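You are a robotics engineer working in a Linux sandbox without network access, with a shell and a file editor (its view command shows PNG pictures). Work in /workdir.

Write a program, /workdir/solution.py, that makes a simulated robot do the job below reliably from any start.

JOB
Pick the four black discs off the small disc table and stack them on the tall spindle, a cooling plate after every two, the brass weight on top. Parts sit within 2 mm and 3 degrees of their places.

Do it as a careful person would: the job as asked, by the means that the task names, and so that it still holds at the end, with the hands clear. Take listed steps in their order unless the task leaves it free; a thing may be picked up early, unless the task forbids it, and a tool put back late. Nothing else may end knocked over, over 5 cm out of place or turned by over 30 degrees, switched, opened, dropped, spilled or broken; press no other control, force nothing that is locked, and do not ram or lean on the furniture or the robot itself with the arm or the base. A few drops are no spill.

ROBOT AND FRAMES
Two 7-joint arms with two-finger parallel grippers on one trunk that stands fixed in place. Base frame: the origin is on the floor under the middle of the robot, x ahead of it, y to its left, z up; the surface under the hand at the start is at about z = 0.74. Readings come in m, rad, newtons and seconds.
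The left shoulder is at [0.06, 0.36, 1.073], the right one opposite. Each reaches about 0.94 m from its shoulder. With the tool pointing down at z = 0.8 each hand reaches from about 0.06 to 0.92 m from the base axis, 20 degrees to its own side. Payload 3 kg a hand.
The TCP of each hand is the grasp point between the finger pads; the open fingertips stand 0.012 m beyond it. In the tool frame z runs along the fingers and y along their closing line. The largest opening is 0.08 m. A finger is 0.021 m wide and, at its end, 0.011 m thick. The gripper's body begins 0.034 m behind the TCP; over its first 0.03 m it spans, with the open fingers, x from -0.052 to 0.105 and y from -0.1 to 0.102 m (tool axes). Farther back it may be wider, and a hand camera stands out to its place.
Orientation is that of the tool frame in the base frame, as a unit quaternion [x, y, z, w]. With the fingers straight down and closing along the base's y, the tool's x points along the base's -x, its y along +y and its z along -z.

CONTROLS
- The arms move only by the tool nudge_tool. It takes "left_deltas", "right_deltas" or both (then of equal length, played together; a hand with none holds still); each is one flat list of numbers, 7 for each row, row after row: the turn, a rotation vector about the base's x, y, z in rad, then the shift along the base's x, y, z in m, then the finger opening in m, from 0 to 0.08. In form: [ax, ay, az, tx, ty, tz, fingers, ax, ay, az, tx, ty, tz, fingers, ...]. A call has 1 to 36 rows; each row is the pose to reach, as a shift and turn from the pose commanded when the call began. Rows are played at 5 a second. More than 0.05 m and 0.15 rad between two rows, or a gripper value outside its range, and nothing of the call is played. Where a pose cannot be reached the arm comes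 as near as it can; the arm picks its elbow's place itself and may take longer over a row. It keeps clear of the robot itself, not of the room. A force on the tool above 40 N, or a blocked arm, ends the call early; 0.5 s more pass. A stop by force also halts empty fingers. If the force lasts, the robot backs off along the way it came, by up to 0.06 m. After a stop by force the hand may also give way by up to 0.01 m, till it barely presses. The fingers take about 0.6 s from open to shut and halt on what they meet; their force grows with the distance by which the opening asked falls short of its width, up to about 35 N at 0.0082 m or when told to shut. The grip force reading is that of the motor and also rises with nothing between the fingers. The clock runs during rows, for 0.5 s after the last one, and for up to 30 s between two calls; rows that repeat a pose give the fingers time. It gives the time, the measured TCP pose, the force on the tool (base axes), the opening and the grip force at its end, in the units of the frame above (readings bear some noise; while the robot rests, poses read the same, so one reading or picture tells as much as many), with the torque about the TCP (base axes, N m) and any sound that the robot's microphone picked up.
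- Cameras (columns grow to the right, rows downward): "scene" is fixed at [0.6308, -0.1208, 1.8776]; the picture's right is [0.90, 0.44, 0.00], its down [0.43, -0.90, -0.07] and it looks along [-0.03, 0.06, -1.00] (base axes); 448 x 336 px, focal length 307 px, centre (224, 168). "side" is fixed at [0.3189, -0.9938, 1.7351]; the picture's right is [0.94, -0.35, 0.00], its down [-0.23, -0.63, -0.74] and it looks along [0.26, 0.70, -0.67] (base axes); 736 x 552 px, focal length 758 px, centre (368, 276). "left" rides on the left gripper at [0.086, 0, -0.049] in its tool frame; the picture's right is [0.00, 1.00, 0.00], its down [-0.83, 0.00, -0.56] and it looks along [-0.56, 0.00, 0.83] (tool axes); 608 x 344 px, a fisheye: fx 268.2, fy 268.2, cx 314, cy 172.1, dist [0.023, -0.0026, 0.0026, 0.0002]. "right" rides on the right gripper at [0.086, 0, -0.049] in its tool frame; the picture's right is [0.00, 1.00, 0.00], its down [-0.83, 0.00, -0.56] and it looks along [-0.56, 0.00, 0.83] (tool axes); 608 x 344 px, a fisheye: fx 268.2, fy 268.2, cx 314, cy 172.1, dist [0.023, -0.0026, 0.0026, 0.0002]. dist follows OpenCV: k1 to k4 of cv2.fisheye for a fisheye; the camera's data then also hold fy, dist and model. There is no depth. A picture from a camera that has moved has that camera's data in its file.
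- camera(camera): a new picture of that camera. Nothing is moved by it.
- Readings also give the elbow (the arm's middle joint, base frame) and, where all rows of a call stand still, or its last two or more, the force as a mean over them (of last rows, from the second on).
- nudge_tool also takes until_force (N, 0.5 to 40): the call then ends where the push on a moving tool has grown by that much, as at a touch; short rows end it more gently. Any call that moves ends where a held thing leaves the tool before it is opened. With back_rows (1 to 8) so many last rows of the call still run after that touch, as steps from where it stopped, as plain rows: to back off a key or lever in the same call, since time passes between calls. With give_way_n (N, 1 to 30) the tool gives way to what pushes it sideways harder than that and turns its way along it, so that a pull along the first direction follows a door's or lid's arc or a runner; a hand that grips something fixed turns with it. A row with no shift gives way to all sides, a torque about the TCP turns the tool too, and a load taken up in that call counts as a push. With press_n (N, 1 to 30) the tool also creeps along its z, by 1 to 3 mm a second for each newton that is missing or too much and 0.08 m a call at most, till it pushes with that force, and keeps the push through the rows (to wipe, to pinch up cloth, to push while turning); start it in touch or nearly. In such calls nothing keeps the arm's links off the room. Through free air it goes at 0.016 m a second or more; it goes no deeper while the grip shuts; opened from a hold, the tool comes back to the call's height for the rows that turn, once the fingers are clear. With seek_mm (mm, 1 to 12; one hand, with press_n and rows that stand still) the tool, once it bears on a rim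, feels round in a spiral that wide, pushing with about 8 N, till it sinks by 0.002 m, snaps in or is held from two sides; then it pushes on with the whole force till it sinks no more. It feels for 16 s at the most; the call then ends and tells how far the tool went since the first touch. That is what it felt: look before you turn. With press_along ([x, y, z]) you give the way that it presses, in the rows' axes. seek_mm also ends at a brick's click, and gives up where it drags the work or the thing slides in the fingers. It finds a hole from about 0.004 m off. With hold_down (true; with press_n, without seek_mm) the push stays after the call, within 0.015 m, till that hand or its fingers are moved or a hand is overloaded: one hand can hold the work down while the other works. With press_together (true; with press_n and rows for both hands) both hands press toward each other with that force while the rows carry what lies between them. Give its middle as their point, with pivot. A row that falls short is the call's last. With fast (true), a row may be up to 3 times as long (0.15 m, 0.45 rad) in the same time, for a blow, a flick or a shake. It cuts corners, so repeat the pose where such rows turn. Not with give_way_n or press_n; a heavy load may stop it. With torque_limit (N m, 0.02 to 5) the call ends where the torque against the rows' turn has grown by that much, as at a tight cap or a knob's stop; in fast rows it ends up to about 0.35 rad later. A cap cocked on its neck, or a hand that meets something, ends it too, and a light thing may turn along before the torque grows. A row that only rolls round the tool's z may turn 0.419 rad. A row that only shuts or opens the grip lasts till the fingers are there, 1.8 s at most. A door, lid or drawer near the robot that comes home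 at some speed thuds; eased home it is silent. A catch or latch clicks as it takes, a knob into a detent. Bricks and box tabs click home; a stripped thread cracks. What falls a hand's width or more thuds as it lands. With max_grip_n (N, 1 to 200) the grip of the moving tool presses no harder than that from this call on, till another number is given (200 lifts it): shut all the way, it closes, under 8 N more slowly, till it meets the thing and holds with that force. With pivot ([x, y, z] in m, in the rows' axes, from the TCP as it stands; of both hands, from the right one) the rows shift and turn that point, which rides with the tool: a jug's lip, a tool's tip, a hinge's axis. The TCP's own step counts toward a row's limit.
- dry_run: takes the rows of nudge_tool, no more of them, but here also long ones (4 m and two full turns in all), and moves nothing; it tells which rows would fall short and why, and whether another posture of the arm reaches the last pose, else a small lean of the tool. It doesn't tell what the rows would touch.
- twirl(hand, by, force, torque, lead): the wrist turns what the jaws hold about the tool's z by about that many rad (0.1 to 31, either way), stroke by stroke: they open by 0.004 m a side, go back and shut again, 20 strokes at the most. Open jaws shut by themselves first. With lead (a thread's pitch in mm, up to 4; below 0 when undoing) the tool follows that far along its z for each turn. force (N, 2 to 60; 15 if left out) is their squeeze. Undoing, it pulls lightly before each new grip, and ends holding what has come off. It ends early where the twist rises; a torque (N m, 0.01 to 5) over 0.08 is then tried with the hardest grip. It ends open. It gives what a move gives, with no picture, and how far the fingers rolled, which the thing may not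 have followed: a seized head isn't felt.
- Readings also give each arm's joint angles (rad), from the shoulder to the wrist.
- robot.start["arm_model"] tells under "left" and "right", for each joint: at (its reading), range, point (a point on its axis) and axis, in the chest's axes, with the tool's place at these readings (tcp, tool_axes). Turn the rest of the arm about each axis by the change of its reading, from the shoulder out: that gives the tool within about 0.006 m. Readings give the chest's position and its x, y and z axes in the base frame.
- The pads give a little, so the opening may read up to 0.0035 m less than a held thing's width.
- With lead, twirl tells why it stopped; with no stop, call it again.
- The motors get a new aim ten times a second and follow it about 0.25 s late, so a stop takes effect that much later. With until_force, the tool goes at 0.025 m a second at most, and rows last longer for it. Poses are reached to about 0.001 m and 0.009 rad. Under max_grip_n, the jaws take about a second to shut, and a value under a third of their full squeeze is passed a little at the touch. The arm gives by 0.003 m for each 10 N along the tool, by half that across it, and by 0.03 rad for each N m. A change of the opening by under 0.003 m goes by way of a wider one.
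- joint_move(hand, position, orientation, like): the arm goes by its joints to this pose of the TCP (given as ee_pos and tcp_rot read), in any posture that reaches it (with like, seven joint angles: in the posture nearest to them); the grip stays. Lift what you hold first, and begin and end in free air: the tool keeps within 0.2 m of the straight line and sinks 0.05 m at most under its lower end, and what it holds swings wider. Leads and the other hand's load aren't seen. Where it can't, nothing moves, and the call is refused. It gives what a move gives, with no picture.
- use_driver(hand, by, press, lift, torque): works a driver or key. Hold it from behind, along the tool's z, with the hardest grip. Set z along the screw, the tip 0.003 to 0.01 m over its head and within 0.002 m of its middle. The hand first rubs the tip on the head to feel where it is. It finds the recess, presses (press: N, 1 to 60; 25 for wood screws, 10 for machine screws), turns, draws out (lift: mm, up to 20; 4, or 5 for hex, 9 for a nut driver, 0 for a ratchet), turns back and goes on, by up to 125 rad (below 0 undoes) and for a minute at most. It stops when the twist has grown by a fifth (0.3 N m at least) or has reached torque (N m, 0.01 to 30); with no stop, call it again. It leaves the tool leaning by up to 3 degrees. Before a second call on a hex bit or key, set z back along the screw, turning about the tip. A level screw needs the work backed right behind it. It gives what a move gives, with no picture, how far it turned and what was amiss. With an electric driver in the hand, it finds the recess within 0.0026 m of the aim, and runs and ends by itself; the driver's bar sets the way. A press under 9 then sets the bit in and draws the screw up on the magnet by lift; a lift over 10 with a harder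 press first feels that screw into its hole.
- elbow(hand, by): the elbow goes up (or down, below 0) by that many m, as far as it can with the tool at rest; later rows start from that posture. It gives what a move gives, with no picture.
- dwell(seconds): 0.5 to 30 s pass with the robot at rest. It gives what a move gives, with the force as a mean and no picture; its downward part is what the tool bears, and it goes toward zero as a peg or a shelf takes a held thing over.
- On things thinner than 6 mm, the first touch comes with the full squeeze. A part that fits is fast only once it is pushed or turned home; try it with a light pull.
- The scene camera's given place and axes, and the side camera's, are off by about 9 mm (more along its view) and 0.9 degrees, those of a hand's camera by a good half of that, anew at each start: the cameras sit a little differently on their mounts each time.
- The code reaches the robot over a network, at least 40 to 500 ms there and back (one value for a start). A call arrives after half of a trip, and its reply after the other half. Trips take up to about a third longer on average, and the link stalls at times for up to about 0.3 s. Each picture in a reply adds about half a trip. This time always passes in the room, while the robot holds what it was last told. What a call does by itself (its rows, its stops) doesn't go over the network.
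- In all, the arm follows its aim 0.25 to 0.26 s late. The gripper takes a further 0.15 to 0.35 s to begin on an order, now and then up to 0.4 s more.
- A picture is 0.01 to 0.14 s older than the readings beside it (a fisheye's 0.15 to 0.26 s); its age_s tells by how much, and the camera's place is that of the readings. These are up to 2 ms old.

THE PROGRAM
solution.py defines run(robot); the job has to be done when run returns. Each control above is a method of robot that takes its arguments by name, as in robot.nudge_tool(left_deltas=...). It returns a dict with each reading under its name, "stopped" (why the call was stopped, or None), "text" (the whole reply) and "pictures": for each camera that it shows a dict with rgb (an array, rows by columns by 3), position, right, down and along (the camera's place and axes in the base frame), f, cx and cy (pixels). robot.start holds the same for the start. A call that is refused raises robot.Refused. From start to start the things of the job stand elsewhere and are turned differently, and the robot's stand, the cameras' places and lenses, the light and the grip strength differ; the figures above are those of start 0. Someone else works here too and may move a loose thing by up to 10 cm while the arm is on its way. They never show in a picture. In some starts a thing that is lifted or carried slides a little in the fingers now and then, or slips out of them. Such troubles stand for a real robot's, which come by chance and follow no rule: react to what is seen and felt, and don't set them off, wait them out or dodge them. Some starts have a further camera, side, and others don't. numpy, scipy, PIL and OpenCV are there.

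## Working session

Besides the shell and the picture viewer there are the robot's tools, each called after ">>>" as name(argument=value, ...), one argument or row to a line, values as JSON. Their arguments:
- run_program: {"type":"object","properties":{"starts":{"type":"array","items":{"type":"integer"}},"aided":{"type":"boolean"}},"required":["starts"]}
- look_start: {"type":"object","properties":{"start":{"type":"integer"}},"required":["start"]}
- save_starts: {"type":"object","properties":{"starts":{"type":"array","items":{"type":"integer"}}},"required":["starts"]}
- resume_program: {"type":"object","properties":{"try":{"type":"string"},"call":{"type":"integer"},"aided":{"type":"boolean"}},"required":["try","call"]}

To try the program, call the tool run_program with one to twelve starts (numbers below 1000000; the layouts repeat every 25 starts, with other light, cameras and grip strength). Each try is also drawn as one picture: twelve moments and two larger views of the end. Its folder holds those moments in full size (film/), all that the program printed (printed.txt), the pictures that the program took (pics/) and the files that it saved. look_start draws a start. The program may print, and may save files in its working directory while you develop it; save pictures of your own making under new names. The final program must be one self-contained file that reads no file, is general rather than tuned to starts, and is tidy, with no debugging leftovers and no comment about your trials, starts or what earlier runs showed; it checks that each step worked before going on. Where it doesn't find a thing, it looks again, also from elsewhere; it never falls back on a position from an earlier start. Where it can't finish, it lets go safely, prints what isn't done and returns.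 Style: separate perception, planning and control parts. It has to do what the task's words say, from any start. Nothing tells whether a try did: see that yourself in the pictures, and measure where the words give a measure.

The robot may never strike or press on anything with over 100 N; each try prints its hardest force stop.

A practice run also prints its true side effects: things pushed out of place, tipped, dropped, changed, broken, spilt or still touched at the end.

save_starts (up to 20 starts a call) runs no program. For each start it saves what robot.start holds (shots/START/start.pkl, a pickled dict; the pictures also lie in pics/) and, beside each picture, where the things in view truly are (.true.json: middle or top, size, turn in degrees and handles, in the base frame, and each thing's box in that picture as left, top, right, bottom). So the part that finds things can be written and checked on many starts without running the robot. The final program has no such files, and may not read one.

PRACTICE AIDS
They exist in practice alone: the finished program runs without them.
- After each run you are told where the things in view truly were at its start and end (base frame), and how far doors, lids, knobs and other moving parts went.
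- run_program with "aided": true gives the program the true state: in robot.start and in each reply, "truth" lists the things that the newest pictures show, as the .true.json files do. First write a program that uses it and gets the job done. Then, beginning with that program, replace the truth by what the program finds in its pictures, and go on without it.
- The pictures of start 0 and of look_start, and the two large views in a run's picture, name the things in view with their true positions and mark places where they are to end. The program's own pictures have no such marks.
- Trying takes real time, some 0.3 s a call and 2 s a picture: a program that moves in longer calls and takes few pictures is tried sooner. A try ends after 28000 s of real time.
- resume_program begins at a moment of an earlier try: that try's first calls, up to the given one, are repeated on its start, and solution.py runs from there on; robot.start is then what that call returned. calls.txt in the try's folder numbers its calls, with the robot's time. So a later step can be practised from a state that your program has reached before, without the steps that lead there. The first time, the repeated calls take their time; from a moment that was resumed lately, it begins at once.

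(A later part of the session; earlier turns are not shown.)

View /workdir/runs/039_start101/film.png

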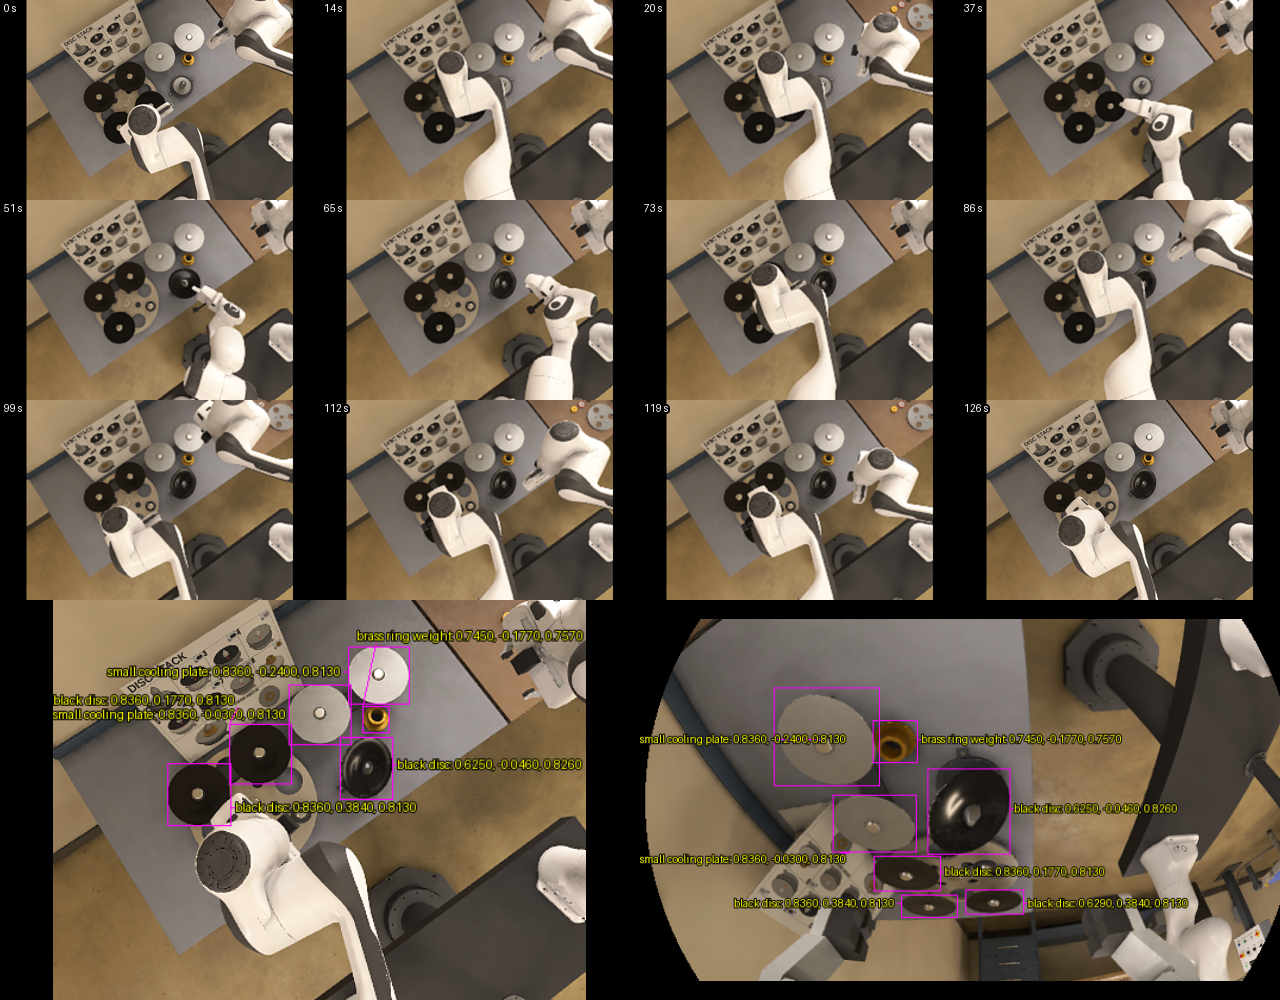

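```bash
cd /workdir && cat src/0_head.py src/2_planning.py
```

```text
"""Stack four discs, two cooling plates and the brass weight on the tall spindle.

The flat parts are wider than the gripper opens, so each is pinched at its rim,
threaded onto the spindle nearly level, and then guided down the shaft with its
rim held loosely between the fingers. The weight is taken by its collar from above.
What slips out of the hand is found anew and picked up where it lies.

Perception fits the things' round edges to the hand cameras' pictures, planning picks
grips and paths that keep clear of the fixtures, and control carries them out and
checks each step.
"""
import copy
import itertools
import math
from collections import namedtuple
from dataclasses import dataclass, field, replace

import cv2
import numpy as np
from scipy.ndimage import gaussian_filter
from scipy.spatial.transform import Rotation

# Sizes in metres; heights are above the bench top.
Kind = namedtuple("Kind", "name radius thickness")
DISC = Kind("black disc", 0.0875, 0.0017)
PLATE = Kind("cooling plate", 0.089, 0.003)
ORDER = (DISC, DISC, PLATE, DISC, DISC, PLATE)
HOLE_RADIUS = 0.0185
SHOULDER_RADIUS, SHOULDER_HEIGHT, PEG_RADIUS, PEG_HEIGHT = 0.034, 0.072, 0.014, 0.080
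TABLE_RADIUS, TABLE_UNDERSIDE, TABLE_HEIGHT, HUB_RADIUS, HUB_HEIGHT = 0.19, 0.012, 0.026, 0.023, 0.031
BASE_RADIUS, BASE_HEIGHT, PLATFORM_RADIUS, PLATFORM_HEIGHT = 0.072, 0.008, 0.052, 0.034
SHAFT_RADIUS, TIP_HEIGHT = 0.0177, 0.109
FLANGE_RADIUS, FLANGE_HEIGHT, COLLAR_RADIUS, COLLAR_HEIGHT = 0.04, 0.006, 0.027, 0.034
FINGERTIP, FINGER_WIDTH, PALM, MAX_OPENING = 0.012, 0.021, 0.034, 0.08
HOLE_SPAN = math.sqrt(HOLE_RADIUS ** 2 - FINGER_WIDTH ** 2 / 4)
WEIGHT_GRIP_HEIGHT = 0.028
BENCH = 0.74
HANDS = ("left", "right")
SIDE, OTHER = {"left": 1, "right": -1}, {"left": "right", "right": "left"}
CAMERA_IN_TOOL, CAMERA_LEAN = np.array([0.086, 0.0, -0.049]), 34
UP, LEVEL = np.array([0.0, 0.0, 1.0]), np.eye(3)
RING = np.array([(math.cos(angle), math.sin(angle), 0) for angle in np.radians(np.arange(0, 360, 5))])


class Failure(Exception):
    """The job cannot go on."""


@dataclass(eq=False)
class Part:
    """A disc or a plate; foot is the middle of its underside."""
    kind: Kind
    foot: np.ndarray
    normal: np.ndarray = field(default_factory=UP.copy)
    peg: np.ndarray = None

    @property
    def axes(self):
        return frame(unit(np.cross((0, 1, 0), self.normal)), self.normal)

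    @property
    def rim(self):
        return self.foot + self.kind.radius * RING @ self.axes.T

    @property
    def on_peg(self):
        return np.linalg.norm(self.foot - point(self.peg, BENCH + SHOULDER_HEIGHT)) < 0.008 and self.normal[2] > 0.998


@dataclass
class World:
    """What is known of the bench and the things on it."""
    spindle: np.ndarray
    table: np.ndarray
    pegs: list
    waiting: list
    weight: np.ndarray = None
    stacked: list = field(default_factory=list)

    @property
    def stack_top(self):
        return BENCH + PLATFORM_HEIGHT + sum(kind.thickness for kind in self.stacked)


def point(xy, z):
    return np.array([xy[0], xy[1], z])


def unit(vector):
    return vector / np.linalg.norm(vector, axis=-1, keepdims=True)


def direction(degrees):
    return np.array([math.cos(math.radians(degrees)), math.sin(math.radians(degrees)), 0.0])


def frame(ahead, upward):
    return np.column_stack([ahead, np.cross(upward, ahead), upward])


def rotation_between(before, after):
    return Rotation.from_matrix(after @ before.T).as_rotvec()


def rotation_by(vector):
    return cv2.Rodrigues(np.asarray(vector, float))[0]


# ----------------------------------------------------------------------------
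# Planning
# ----------------------------------------------------------------------------

Pose = namedtuple("Pose", "position axes opening")
CARRY_HEIGHT, SWING_HEIGHT = BENCH + 0.21, BENCH + 0.29
THREAD_PITCH = 12
# How steeply the fingers meet a rim, and how far behind the TCP it then lies.
Bite = namedtuple("Bite", "pitch depth")
BITES = (Bite(38, 0.02), Bite(45, 0.018), Bite(52, 0.016), Bite(52, 0.008))
# How far a hand may point away from its arm's own direction while it is level, and while it is pitched down.
LEVEL_TURNS, STEEP_TURNS = range(14, 100, 6), range(-46, 140, 6)
MIN_CLEARANCE = 0.004
MIN_JOINT_MARGIN = 0.12
SURVEY_MIDDLES = np.array([(0.68, 0), (0.6, 0.08), (0.72, -0.08)])


def interpolate(a, b, count):
    """The poses that lead from a to b in equal steps, b included."""
    turn = rotation_between(a.axes, b.axes)
    return [Pose(a.position + f * (b.position - a.position), rotation_by(f * turn) @ a.axes,
                 a.opening + f * (b.opening - a.opening)) for f in np.arange(1, count + 1) / count]


def subdivide(poses, step, turn):
    """The path through the poses, without the first, in steps no longer than those given."""
    path = []
    for a, b in zip(poses, poses[1:]):
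        count = max(np.linalg.norm(b.position - a.position) / step,
                    np.linalg.norm(rotation_between(a.axes, b.axes)) / turn, 1)
        path += interpolate(a, b, math.ceil(count - 1e-6))
    return path


def is_near(a, b, distance, angle):
    return (np.linalg.norm(a.position - b.position) < distance
            and np.linalg.norm(rotation_between(a.axes, b.axes)) < angle)


def still_ahead(start, poses, reached):
    """Those of the poses that a hand on its way through them has not yet passed."""
    corners = [pose.position for pose in (start, *poses)]
    detours = [math.dist(a, reached.position) + math.dist(reached.position, b) - math.dist(a, b)
               for a, b in zip(corners, corners[1:])]
    return poses[int(np.argmin(detours)):]


def shifted(pose, by):
    return pose._replace(position=pose.position + by)


def at_height(pose, z):
    return pose._replace(position=point(pose.position, z))


def upright_axes(heading, pitch=90):
    """Tool axes with the fingers closing horizontally, pitched down from the heading."""
    z = direction(heading) * math.cos(math.radians(pitch)) - UP * math.sin(math.radians(pitch))
    y = direction(heading + 90)
    return np.column_stack([np.cross(y, z), y, z])


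def viewpoint(target, heading, elevation, distance):
    """The pose from which a hand's camera looks along a heading and down at a target."""
    axes = upright_axes(heading, elevation + CAMERA_LEAN)
    sight = upright_axes(heading, elevation)[:, 2]
    return Pose(target - distance * sight - axes @ CAMERA_IN_TOOL, axes, MAX_OPENING)


def post(hand, xy, swerve=0):
    """Where a hand watches a place on the bench from its own side, out of the other's way."""
    return viewpoint(point(xy, BENCH + 0.05), (swerve - 80) * SIDE[hand], 45, 0.55)


def survey_poses(hand, middle):
    """Views of the bench from well-spread directions, which also reveal how the camera is mounted."""
    side = SIDE[hand]
    return [viewpoint(point(middle + (ahead, side * across), BENCH + 0.05), side * heading, elevation, distance)
            for ahead, across, heading, elevation, distance in (
                (0, 0.2, 0, 70, 0.44), (0, 0.26, 40, 60, 0.38), (0, 0.12, -45, 60, 0.38), (0, 0.05, -95, 60, 0.44))]


def inspection_poses(hand, xy):
    """Views of one place of the bench from four sides."""
    return [viewpoint(point(xy, BENCH + 0.03), SIDE[hand] * heading, elevation, 0.38)
            for heading, elevation in ((40, 55), (0, 72), (-40, 55), (-85, 55))]


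class Kinematics:
    """One arm's joints, from the robot's own description of them."""

    def __init__(self, start, hand):
        model = start["arm_model"][hand]
        origin, chest = np.array(start["chest position"]), np.array(start["chest axes"]).T
        self.reference = np.array(model["at"])
        self.low, self.high = np.array(model["range"]).T
        self.points = origin + np.array(model["point"]) @ chest.T
        self.axes = np.array(model["axis"]) @ chest.T
        self.axes /= np.linalg.norm(self.axes, axis=1)[:, None]
        self.tcp = origin + chest @ model["tcp"]
        self.tool = Rotation.from_matrix(chest @ np.array(model["tool_axes"]).T).as_matrix()

    def forward(self, joints):
        """TCP, tool axes, and a point and the direction of each joint's axis."""
        turn, shift = np.eye(3), np.zeros(3)
        points, axes = np.empty((7, 3)), np.empty((7, 3))
        for i, angle in enumerate(joints - self.reference):
            points[i], axes[i] = turn @ self.points[i] + shift, turn @ self.axes[i]
            turn = turn @ rotation_by(angle * self.axes[i])
            shift = points[i] - turn @ self.points[i]
        return turn @ self.tcp + shift, turn @ self.tool, points, axes

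    def margin(self, joints):
        return min((joints - self.low).min(), (self.high - joints).min())

    def solve(self, pose, joints, settle=25):
        """Joint angles for a pose, found from those given and away from the limits; or None."""
        joints = np.array(joints, float)
        for step in range(settle + 15):
            position, axes, points, joint_axes = self.forward(joints)
            turn = cv2.Rodrigues(pose.axes @ axes.T)[0].ravel()
            error = np.r_[pose.position - position, 0.3 * turn]
            if step >= settle and np.abs(error).max() < 2e-4:
                return joints
            jacobian = np.vstack([np.cross(joint_axes, position - points).T, 0.3 * joint_axes.T])
            change = jacobian.T @ np.linalg.solve(jacobian @ jacobian.T + 1e-4 * np.eye(6), error)
            if step < settle:
                push = (joints - self.low + 0.1) ** -3.0 - (self.high - joints + 0.1) ** -3.0
                push[2] -= 4 * joints[2]
                free = np.linalg.svd(jacobian)[2][-1]
                change += free * np.clip(0.03 * free @ push, -0.1, 0.1)
            joints = np.clip(joints + change / max(1, np.abs(change).max() / 0.4), self.low, self.high)
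        return None

    def postures(self, pose):
        """Elbow-up solutions with the wrist bent either way, the freest first."""
        found = []
        offset = pose.position - self.points[0]
        swing = math.atan2(offset[1], offset[0]) * np.sign(self.axes[0, 2])
        middle = (self.low[6] + self.high[6]) / 2
        for bend, roll in itertools.product((-1.5, 1.5), (-1.5, 1.5)):
            joints = self.solve(pose, [swing, 0.5, 0, 2.0, bend, 1.0, middle + roll])
            if joints is None or self.forward(joints)[2][3, 2] < self.points[0, 2] + 0.05:
                continue
            if all(np.abs(joints - other).max() > 0.7 for other in found):
                found.append(joints)
        return sorted(found, key=self.margin, reverse=True)

    def upright_posture(self, pose):
        """The plain solution for a hand that points down; or None."""
        offset = pose.position - self.points[0]
        swing = math.atan2(offset[1], offset[0]) * np.sign(self.axes[0, 2])
        return self.solve(pose, [swing, 0.2, 0, 2.0, 0, 1.0, (self.low[6] + self.high[6]) / 2])

    def follow(self, poses, joints):
        """Joint angles along a path that begins near those given; None if it breaks off."""
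        track = []
        for pose in poses:
            joints = self.solve(pose, joints, settle=3)
            if joints is None or self.margin(joints) < MIN_JOINT_MARGIN:
                return None
            track.append(joints)
        return track

    def wrist_spheres(self, joints):
        """Centres and radii of spheres that enclose the wrist and the forearm."""
        _, axes, points, joint_axes = self.forward(joints)
        elbow, wrist = points[3], points[4]
        back = wrist + np.outer([-0.05, 0.05], joint_axes[5])
        last = points[6] + axes[:, 2] * ((wrist - points[6]) @ axes[:, 2])
        centres = np.vstack([back, last + np.outer([-0.03, 0.02, 0.07], axes[:, 2]),
                             wrist + np.outer([0.25, 0.5], elbow - wrist)])
        return centres, np.array([0.062, 0.062, 0.055, 0.055, 0.055, 0.1, 0.08])


def box_points(low, high, spacing):
    """Points on the surface of a box."""
    ticks = [np.linspace(a, b, math.ceil((b - a) / spacing) + 1) for a, b in zip(low, high)]
    grid = np.array(list(itertools.product(*ticks)))
    return grid[(np.isclose(grid, low) | np.isclose(grid, high)).any(axis=1)]


HAND_POINTS = np.vstack([
    box_points((-0.032, -0.102, -0.1), (0.032, 0.102, -0.034), 0.022),
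    box_points((-0.044, -0.066, -0.085), (-0.044, 0.066, -0.034), 0.022),
    box_points((-0.052, -0.022, -0.085), (-0.052, 0.022, -0.034), 0.022),
    box_points((-0.035, -0.106, -0.165), (0.035, 0.106, -0.1), 0.04),
    box_points((0.066, -0.022, -0.08), (0.108, 0.022, -0.028), 0.026),
    box_points((0.03, -0.01, -0.11), (0.075, 0.01, -0.06), 0.026)])
FINGER_POINTS = np.array([(x, y, z) for x in (-0.0105, 0.0105) for y, z in (
    (0, FINGERTIP), (0.011, FINGERTIP), (0.013, -0.006), (0.02, -0.02), (0.026, -0.034))])


def obstacles(world, without=None, bench=0):
    """The bench, up to the height given, and the things on it as upright cylinders.

    Gives rows of x, y, radius, bottom and top.
    """
    rows = [(*world.table, 2, -0.5, bench),
            (*world.table, TABLE_RADIUS, TABLE_UNDERSIDE, TABLE_HEIGHT),
            (*world.table, HUB_RADIUS, 0, HUB_HEIGHT),
            (*world.spindle, BASE_RADIUS, 0, BASE_HEIGHT),
            (*world.spindle, PLATFORM_RADIUS, 0, PLATFORM_HEIGHT),
            (*world.spindle, SHAFT_RADIUS, 0, TIP_HEIGHT)]
    rows += [(*(world.spindle + (0, side * 0.08)), 0.014, 0, BASE_HEIGHT) for side in (-1, 1)]
    for peg in world.pegs:
        rows += [(*peg, SHOULDER_RADIUS, SHOULDER_HEIGHT - 0.012, SHOULDER_HEIGHT),
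                 (*peg, PEG_RADIUS, 0, PEG_HEIGHT)]
    for part in world.waiting:
        if part is not without:
            heights = part.rim[:, 2] - BENCH
            rows.append((*part.foot[:2], part.kind.radius, heights.min(), heights.max() + part.kind.thickness))
    if world.stacked and without != "stack":
        rows.append((*world.spindle, PLATE.radius, PLATFORM_HEIGHT, world.stack_top - BENCH))
    if world.weight is not None and without != "weight":
        x, y, z = world.weight - BENCH * UP
        rows += [(x, y, FLANGE_RADIUS, z, z + FLANGE_HEIGHT), (x, y, COLLAR_RADIUS, z, z + COLLAR_HEIGHT)]
    return np.array(rows) + (0, 0, 0, BENCH, BENCH)


def distances(points, cylinders, slack=0.005):
    """Distance from each point to the nearest cylinder, whose radius is widened by the slack."""
    x, y, radius, bottom, top = cylinders.T
    across = np.hypot(points[:, :1] - x, points[:, 1:2] - y) - radius - slack
    above = np.maximum(points[:, 2:] - top, bottom - points[:, 2:])
    outside = np.hypot(np.maximum(across, 0), np.maximum(above, 0))
    return (outside + np.minimum(np.maximum(across, above), 0)).min(axis=1)


def way_from_under(part, cylinders):
    """The level shift that takes a part out from under whatever overhangs it."""
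    offsets = part.rim[:, None, :2] - cylinders[:, :2]
    depths = (cylinders[:, 2] + 0.01 - np.linalg.norm(offsets, axis=2)) * (part.rim[:, 2:] + 0.005 < cylinders[:, 3])
    deepest = np.unravel_index(depths.argmax(), depths.shape)
    return point(depths[deepest] * unit(offsets[deepest]), 0)


def hand_clearance(poses, cylinders, slack=0.005):
    """Least distance between the cylinders and the hand on its way through the poses."""
    points = []
    for pose in [poses[0]] + subdivide(poses, 0.02, 0.2):
        finger = FINGER_POINTS + (0, pose.opening / 2, 0)
        points.append(np.vstack([HAND_POINTS, finger, finger * (1, -1, 1)]) @ pose.axes.T + pose.position)
    points = np.vstack(points)
    points = points[points[:, 2] < cylinders[:, 4].max() + 0.03]
    return min(distances(points, cylinders, slack).min(initial=1.0), 0.03)


def arm_clearance(kinematics, track, cylinders):
    centres, radii = map(np.concatenate, zip(*map(kinematics.wrist_spheres, track)))
    return (distances(centres, cylinders) - radii).min()


@dataclass
class RimGrip:
    """A hand that points at a flat part's middle, with one finger above its rim and one below."""
    part: Part
    side: int
    heading: float = 0
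    bite: Bite = BITES[0]
    aside: np.ndarray = 0

    def pose(self, pitch, opening, inside, height, finger, along):
        """The pose that puts a point of a finger's pad so far inside the rim and so high over the underside.

        finger is 1 for the upper one and -1 for the lower; along is measured from the TCP.
        """
        normal, tilt = self.part.normal, math.radians(pitch)
        forward = unit(np.cross(direction(self.heading + 90), normal))
        tool_z = forward * math.cos(tilt) - normal * math.sin(tilt)
        upward = forward * math.sin(tilt) + normal * math.cos(tilt)
        axes = np.column_stack([np.cross(self.side * upward, tool_z), self.side * upward, tool_z])
        target = self.part.foot + height * normal - (self.part.kind.radius - inside) * forward
        return Pose(target - finger * opening / 2 * upward - along * tool_z, axes, opening)

    def reaching(self):
        """Poses above the rim, beside it and around it."""
        pitch, depth = self.bite
        overlap, tilt = depth + FINGERTIP, math.radians(pitch)
        opening = overlap * math.tan(tilt) + 0.015 / math.cos(tilt)
        beside, around = (self.pose(pitch, opening, inside, -0.004, -1, -depth)
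                          for inside in (-0.013 - overlap * math.cos(tilt), 0))
        return [at_height(beside, CARRY_HEIGHT), beside, around]

    def lifting(self):
        """Poses that ease the pinched part off its support and raise it; off a peg it also comes level."""
        pitch, depth = self.bite
        free = shifted(self.pose(0.45 * pitch, 0, depth + 0.006, 0.055, 1, 0), self.aside)
        axes = self.pose(0, 0, 0, 0, 1, 0).axes if self.part.on_peg else free.axes
        return [free, Pose(point(free.position, CARRY_HEIGHT), axes, 0)]

    def threading(self, centre_in_tool=None):
        """Poses that hold the part high above the spindle, over its tip and on its shaft."""
        if centre_in_tool is None:
            centre_in_tool = np.array([0, 0, self.part.kind.radius - 0.02])
        poses = []
        for pitch, z in ((0, CARRY_HEIGHT), (THREAD_PITCH / 2, BENCH + TIP_HEIGHT + 0.015), (THREAD_PITCH, 0)):
            axes = self.pose(pitch, 0, 0, 0, 1, 0).axes
            poses.append(Pose(point(self.part.foot, z) - axes @ centre_in_tool, axes, 0))
        return poses[:2] + [at_height(poses[2], BENCH + 0.098)]

    def lowering(self):
        """Poses that guide the loose rim down onto the stack, slip off it and smooth it down."""
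        steps = ((30, 0.02, 0.022, BENCH + 0.085 - self.part.foot[2]), (50, 0.024, 0.025, 0.026),
                 (52, 0.024, 0.013, 0.02), (54, 0.024, 0.013, self.part.kind.thickness + 0.006))
        return [self.pose(*step, 1, FINGERTIP) for step in steps]

    def leaving(self):
        clear = self.pose(50, 0.024, -0.015, 0.035, 1, FINGERTIP)
        return [clear, at_height(clear, SWING_HEIGHT)]

    def picking(self):
        reaching = self.reaching()
        pinching = reaching[-1]._replace(opening=reaching[-1].opening - 0.018)
        return [at_height(reaching[0], SWING_HEIGHT), *reaching, pinching, *self.lifting()]

    def placing(self):
        return self.threading() + self.lowering() + self.leaving()


Route = namedtuple("Route", "hand posture path part")
Transfer = namedtuple("Transfer", "hand posture path part source target")


def facing(kinematics, xy):
    offset = xy[:2] - kinematics.points[0, :2]
    return math.degrees(math.atan2(offset[1], offset[0]))


def grip_options(kinematics, grip, bend, turns, path_of, cylinders, count=3):
    """The best headings, turned by one of the angles from the arm's own direction, as (score, grip, posture)."""
    clear = []
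    for turn in turns:
        turned = replace(grip, heading=facing(kinematics, grip.part.foot) + bend * turn)
        if abs(turned.heading) < 100:
            clearance = hand_clearance(path_of(turned), cylinders)
            if clearance >= MIN_CLEARANCE:
                clear.append((min(clearance, 0.015) / 0.015 - abs(turn - 55) / 150, turned))
    options = []
    for score, turned in sorted(clear, key=lambda option: -option[0]):
        path = path_of(turned)
        for posture in kinematics.postures(path[0]):
            margin = kinematics_margin(kinematics, path, posture, cylinders)
            if margin:
                options.append((score + min(margin, 0.5) / 0.5, turned, posture))
                break
        if len(options) == count:
            break
    return options


def kinematics_margin(kinematics, path, posture, cylinders):
    """How far the joints stay from their limits along a path; 0 if the arm cannot follow it freely."""
    track = kinematics.follow(subdivide(path, 0.08, 0.3), posture)
    if not track or arm_clearance(kinematics, track, cylinders) < 0:
        return 0
    return min(map(kinematics.margin, track))


def transfers_by(hand, kinematics, world, parts):
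    """Yield ways for one arm to bring one of these like parts to the spindle, the deeper bites first."""
    seat = Part(parts[0].kind, point(world.spindle, world.stack_top))
    targets = {(side, bend): grip_options(kinematics, RimGrip(seat, side), bend, LEVEL_TURNS, RimGrip.placing,
                                          obstacles(world, "stack"))
               for side, bend in itertools.product((1, -1), (1, -1))}
    for bite in BITES:
        candidates = []
        for part, (side, bend) in itertools.product(parts, filter(targets.get, targets)):
            cylinders = obstacles(world, part)
            grip = RimGrip(part, side, bite=bite, aside=way_from_under(part, cylinders))
            turns = LEVEL_TURNS if part.on_peg else STEEP_TURNS
            sources = grip_options(kinematics, grip, bend, turns, RimGrip.picking, cylinders)
            for (a, source, posture), (b, target, _) in itertools.product(sources, targets[side, bend]):
                transfer = Transfer(hand, posture, source.picking() + target.placing(), part, source, target)
                candidates.append((min(a, b) + 0.3 * (a + b) - part.foot[0], transfer))
        for _, transfer in sorted(candidates, key=lambda candidate: -candidate[0]):
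            if kinematics_margin(kinematics, transfer.path, transfer.posture, obstacles(world, transfer.part)):
                yield transfer


def plan_transfers(world, kind, arms):
    """Yield ways to bring a part of this kind to the spindle: fallen parts first, and by the nearer arm."""
    for on_peg in (False, True):
        parts = [part for part in world.waiting if part.kind is kind and part.on_peg == on_peg]
        if parts:
            for hand in nearest_first(arms, np.mean([part.foot[:2] for part in parts], axis=0)):
                yield from transfers_by(hand, arms[hand], world, parts)


def spanning(part, heading, side):
    """The pose with one fingertip in a part's hole and one outside its rim, both as low as its underside."""
    axes = part.axes @ upright_axes(heading)
    return Pose(part.foot + axes @ (0, side * (part.kind.radius + HOLE_SPAN) / 2, -FINGERTIP), axes, MAX_OPENING)


def return_paths(part, cylinders):
    """The free paths on which a hand that spans a part takes it over its peg, the roomiest first."""
    home, aside = Part(part.kind, point(part.peg, BENCH + PEG_HEIGHT)), way_from_under(part, cylinders)
    paths = []
    for heading, side in itertools.product(range(-180, 180, 10), (1, -1)):
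        around, placed = spanning(part, heading, side), spanning(home, heading, side)
        above, free = shifted(around, 0.025 * part.normal), shifted(around, 0.02 * part.normal + aside)
        if hand_clearance([at_height(above, CARRY_HEIGHT), above, around], cylinders) >= MIN_CLEARANCE:
            paths.append([at_height(above, SWING_HEIGHT), above, around, free, at_height(free, BENCH + 0.17),
                          at_height(placed, BENCH + 0.17), placed])
    return sorted(paths, key=lambda path: -hand_clearance(path[1:3], cylinders[1:]))


def plan_returns(world, arms):
    """Yield ways to put a fallen part, whose rim cannot be pinched, back over its peg."""
    for part in [part for part in world.waiting if not part.on_peg]:
        cylinders = obstacles(world, part, bench=-0.006)
        for hand, path in itertools.product(nearest_first(arms, part.foot[:2]), return_paths(part, cylinders)):
            for posture in [arms[hand].upright_posture(path[0]), *arms[hand].postures(path[0])]:
                if posture is not None and kinematics_margin(arms[hand], path, posture, cylinders):
                    yield Route(hand, posture, path, part)
                    break


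def is_on_shaft(world, middle):
    """Whether a ring with its middle there has the spindle's tip through it."""
    return np.linalg.norm(middle[:2] - world.spindle) < 0.012 and middle[2] < BENCH + TIP_HEIGHT - 0.01


def untried_first(plans, tried):
    """The plans in their order, except that those whose grip has been tried before come last."""
    repeats = []
    for plan in plans:
        if any(is_near(plan.path[2], earlier.path[2], 0.015, 0.15) for earlier in tried):
            repeats.append(plan)
        else:
            yield plan
    yield from repeats


def nearest_first(arms, xy):
    return sorted(arms, key=lambda hand: np.linalg.norm(xy - arms[hand].points[0, :2]))


WEIGHT_CARRY_HEIGHT = BENCH + TIP_HEIGHT + 0.02 + WEIGHT_GRIP_HEIGHT
WEIGHT_POINTS = np.array([point(radius * direction(angle), z - WEIGHT_GRIP_HEIGHT)
                          for angle in range(0, 360, 12)
                          for radius, z in ((FLANGE_RADIUS, FLANGE_HEIGHT), (COLLAR_RADIUS, COLLAR_HEIGHT / 2),
                                            (COLLAR_RADIUS, COLLAR_HEIGHT))])
WeightPick = namedtuple("WeightPick", "hand posture path reaching lifting")


def ways_out(world):
    """Lifts and sideways shifts after which the weight can rise past whatever overhangs its flange.

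    They come as (clearance, lift, shift), the best first.
    """
    cylinders, start = obstacles(world, "weight"), world.weight + WEIGHT_GRIP_HEIGHT * UP

    def clearance(a, b):
        points = np.vstack([WEIGHT_POINTS + start + place for place in np.linspace(a, b, 16)])
        return distances(points, cylinders, slack=0).min()

    shifts = [length * direction(angle) for length in (0.02, 0.035, 0.05) for angle in range(0, 360, 20)]
    ways = []
    for lift, shift in itertools.product((0.003 * UP, 0.018 * UP), [np.zeros(3)] + shifts):
        sliding = min(clearance(lift + shift / 4, lift + shift), clearance(0.003 * UP, lift))
        rising = clearance(lift + shift, shift + 0.1 * UP)
        ways.append((min(sliding + 0.006, rising, 0.008) - 0.02 * np.linalg.norm(shift), lift, shift))
    return sorted(ways, key=lambda way: -way[0])[:8]


def weight_threading(world, axes, grip_offset=WEIGHT_GRIP_HEIGHT * UP):
    """Poses with the weight over the spindle's tip, and as low on the shaft as the stack and the palm allow.

    grip_offset leads from the middle of the weight's foot to the TCP.
    """
    low = Pose(point(world.spindle, world.stack_top) + grip_offset, axes, 0)
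    palm_over_tip = BENCH + TIP_HEIGHT - PALM + 0.002
    return [at_height(low, WEIGHT_CARRY_HEIGHT), at_height(low, max(low.position[2], palm_over_tip))]


def collar_grips(world, pitch, ways):
    """The roomiest grips on the weight's collar with the fingers pitched so, as (reaching, lifting) poses."""
    cylinders, grips = obstacles(world, "weight"), []
    for heading in range(-180, 180, 10):
        around = Pose(world.weight + WEIGHT_GRIP_HEIGHT * UP, upright_axes(heading, pitch), 0.072)
        reaching = [at_height(around, SWING_HEIGHT), at_height(around, BENCH + 0.14), around]
        room = hand_clearance(reaching[1:], cylinders, slack=0)
        if room < 0.002:
            continue
        options = []
        for clearance, lift, shift in ways:
            raised = shifted(around, lift)._replace(opening=2 * COLLAR_RADIUS)
            lifting = [raised, shifted(raised, shift), at_height(shifted(raised, shift), WEIGHT_CARRY_HEIGHT)]
            score = min(room, hand_clearance(lifting, cylinders, slack=0), clearance + 0.012) + clearance
            options.append((score - abs(heading) * 5e-5, reaching, [pose._replace(opening=0) for pose in lifting]))
        grips.append(max(options, key=lambda option: option[0]))
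    return [grip[1:] for grip in sorted(grips, key=lambda grip: -grip[0])[:12]]


def plan_weight_picks(world, arms):
    """Yield ways to take the weight by its collar: from straight above first, and by the nearer arm."""
    ways = ways_out(world)
    for pitch in (90, 70, 110):
        grips = collar_grips(world, pitch, ways)
        for hand, (reaching, lifting) in itertools.product(nearest_first(arms, world.weight[:2]), grips):
            posture = arms[hand].upright_posture(reaching[0])
            path = reaching + lifting + weight_threading(world, reaching[0].axes)
            if posture is not None and kinematics_margin(arms[hand], path, posture, obstacles(world, "weight")):
                yield WeightPick(hand, posture, path, reaching, lifting)
```

```bash
cd /workdir && cat src/3_rig.py; head -36 runs/039_start101/calls.txt; ls runs/039_start101/pics runs/039_start101/film
```

```text
# ----------------------------------------------------------------------------
# Control
# ----------------------------------------------------------------------------

class Rig:
    """The robot's controls, with the pose that each hand was last told to take."""

    def __init__(self, robot):
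        self.robot, self.reading = robot, robot.start
        self.arms = {hand: Kinematics(robot.start, hand) for hand in HANDS}
        self.aim = {hand: self.pose(hand) for hand in HANDS}

    def pose(self, hand):
        return Pose(np.array(self.reading[f"{hand}_ee_pos"]),
                    Rotation.from_quat(self.reading[f"{hand}_tcp_rot"]).as_matrix(),
                    min(self.reading[f"{hand}_opening"], MAX_OPENING))

    def _deltas(self, hand, poses):
        start = self.aim[hand]
        return {f"{hand}_deltas": [
            float(value) for pose in poses
            for value in (*rotation_between(start.axes, pose.axes), *(pose.position - start.position),
                          np.clip(pose.opening, 0, MAX_OPENING))]}

    def move(self, hand, poses, step=0.04, turn=0.12, **limits):
        """Go through the poses in straight lines; False if the hand is stopped or falls short."""
        path = subdivide([self.aim[hand], *poses], step, turn)
        for first in range(0, len(path), 24):
            rows = path[first:first + 24]
            self.reading = self.robot.nudge_tool(**self._deltas(hand, rows), **limits)
            if self.reading["stopped"] or "out of reach" in self.reading["text"]:
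                self._resume_from(hand, rows)
                return False
            self.aim[hand] = rows[-1]
        return True

    def _resume_from(self, hand, rows):
        """After a touch the robot holds the nearest pose of its path, after other stops the one reached."""
        reached = self.pose(hand)
        nearest = min(subdivide([self.aim[hand], *rows], 0.0003, 0.005), key=lambda pose: (
            np.linalg.norm(pose.position - reached.position)
            + 0.05 * np.linalg.norm(rotation_between(pose.axes, reached.axes))))
        on_path = "row's line" in (self.reading["stopped"] or "")
        self.aim[hand] = nearest if on_path else reached._replace(opening=nearest.opening)

    def adopt_pose(self, hand):
        """Take the measured pose as the aim of a hand that rests freely, or has given way."""
        self.aim[hand] = self.pose(hand)._replace(opening=self.aim[hand].opening)

    def set_fingers(self, hand, opening):
        return self.move(hand, [self.aim[hand]._replace(opening=opening)])

    def touch_down(self, hand, pose):
        """Bring the fingers along their own axis to a pose, and creep on until they touch or are a little past it."""
        short, past = (shifted(pose, length * pose.axes[:, 2])._replace(opening=self.aim[hand].opening)
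                       for length in (-0.008, 0.004))
        if self.move(hand, [short], until_force=4):
            self.move(hand, [past], step=0.001, until_force=3)

    def can_follow(self, hand, poses):
        """Whether the robot expects to reach all these poses from where it stands."""
        return not self.robot.dry_run(**self._deltas(hand, poses)).get(f"{hand} hand would fall short")

    def swing(self, hand, pose, posture):
        """Go by the joints to a pose in free air; False if the robot finds no way."""
        try:
            self.reading = self.robot.joint_move(
                hand=hand, position=pose.position.tolist(), like=posture.tolist(),
                orientation=Rotation.from_matrix(pose.axes).as_quat().tolist())
        except self.robot.Refused:
            return False
        arrived = not self.reading["stopped"] and is_near(self.pose(hand), pose, 0.012, 0.1)
        self.aim[hand] = (pose if arrived else self.pose(hand))._replace(opening=self.aim[hand].opening)
        return arrived

    def travel(self, hand, pose):
        """Raise an empty hand clear of everything, then take it to a pose in which it points down."""
        if self.aim[hand].position[2] < SWING_HEIGHT - 0.01:
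            self.move(hand, [at_height(self.aim[hand], SWING_HEIGHT)], until_force=15)
        if self.aim[hand].opening < 0.02:
            self.set_fingers(hand, 0.024)
        posture = self.arms[hand].upright_posture(pose)
        for _ in range(2):
            if is_near(self.aim[hand], pose, 0.005, 0.03):
                return
            if posture is None or not self.swing(hand, pose, posture):
                self.move(hand, [pose])

    def picture(self, camera):
        self.reading = {**self.reading, **self.robot.camera(camera=camera)}
        return self.reading["pictures"][camera]


1 1.6 s joint_move
2 2.0 s camera
3 4.3 s joint_move
4 4.8 s camera
5 8.0 s joint_move
6 8.4 s camera
7 10.9 s joint_move
8 11.4 s camera
9 13.1 s joint_move
10 13.5 s camera
11 15.8 s joint_move
12 16.2 s camera
13 19.4 s joint_move
14 19.8 s camera
15 22.3 s joint_move
16 22.7 s camera
17 29.2 s joint_move
18 31.4 s joint_move
19 36.9 s joint_move
20 37.3 s dry_run
21 39.0 s nudge_tool
22 43.7 s nudge_tool
23 45.2 s nudge_tool
24 48.1 s nudge_tool
25 51.0 s nudge_tool
26 51.4 s camera
27 53.0 s nudge_tool
28 55.5 s nudge_tool
29 56.0 s camera
30 58.3 s nudge_tool
31 62.2 s nudge_tool
32 64.6 s nudge_tool
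33 68.0 s joint_move
34 68.4 s camera
35 69.0 s camera
36 72.4 s joint_move
runs/039_start101/film:
00_0s.png
01_14s.png
02_20s.png
03_37s.png
04_51s.png
05_65s.png
06_73s.png
07_86s.png
08_99s.png
09_112s.png
10_119s.png
11_126s.png

runs/039_start101/pics:
000_left.json
000_left.png
000_right.json
000_right.png
000_scene.json
000_scene.png
000_side.json
000_side.png
002_left.json
002_left.png
004_left.json
004_left.png
007_left.json
007_left.png
009_left.json
009_left.png
011_right.json
011_right.png
014_right.json
014_right.png
017_right.json
017_right.png
019_right.json
019_right.png
033_right.json
033_right.png
036_right.json
036_right.png
043_left.json
043_left.png
044_right.json
044_right.png
047_left.json
047_left.png
049_left.json
049_left.png
052_left.json
052_left.png
054_left.json
054_left.png
057_right.json
057_right.png
059_right.json
059_right.png
062_right.json
062_right.png
064_right.json
064_right.png
067_left.json
067_left.png
069_left.json
069_left.png
072_left.json
072_left.png
074_left.json
074_left.png
077_right.json
077_right.png
079_right.json
079_right.png
082_right.json
082_right.png
084_right.json
084_right.png
```

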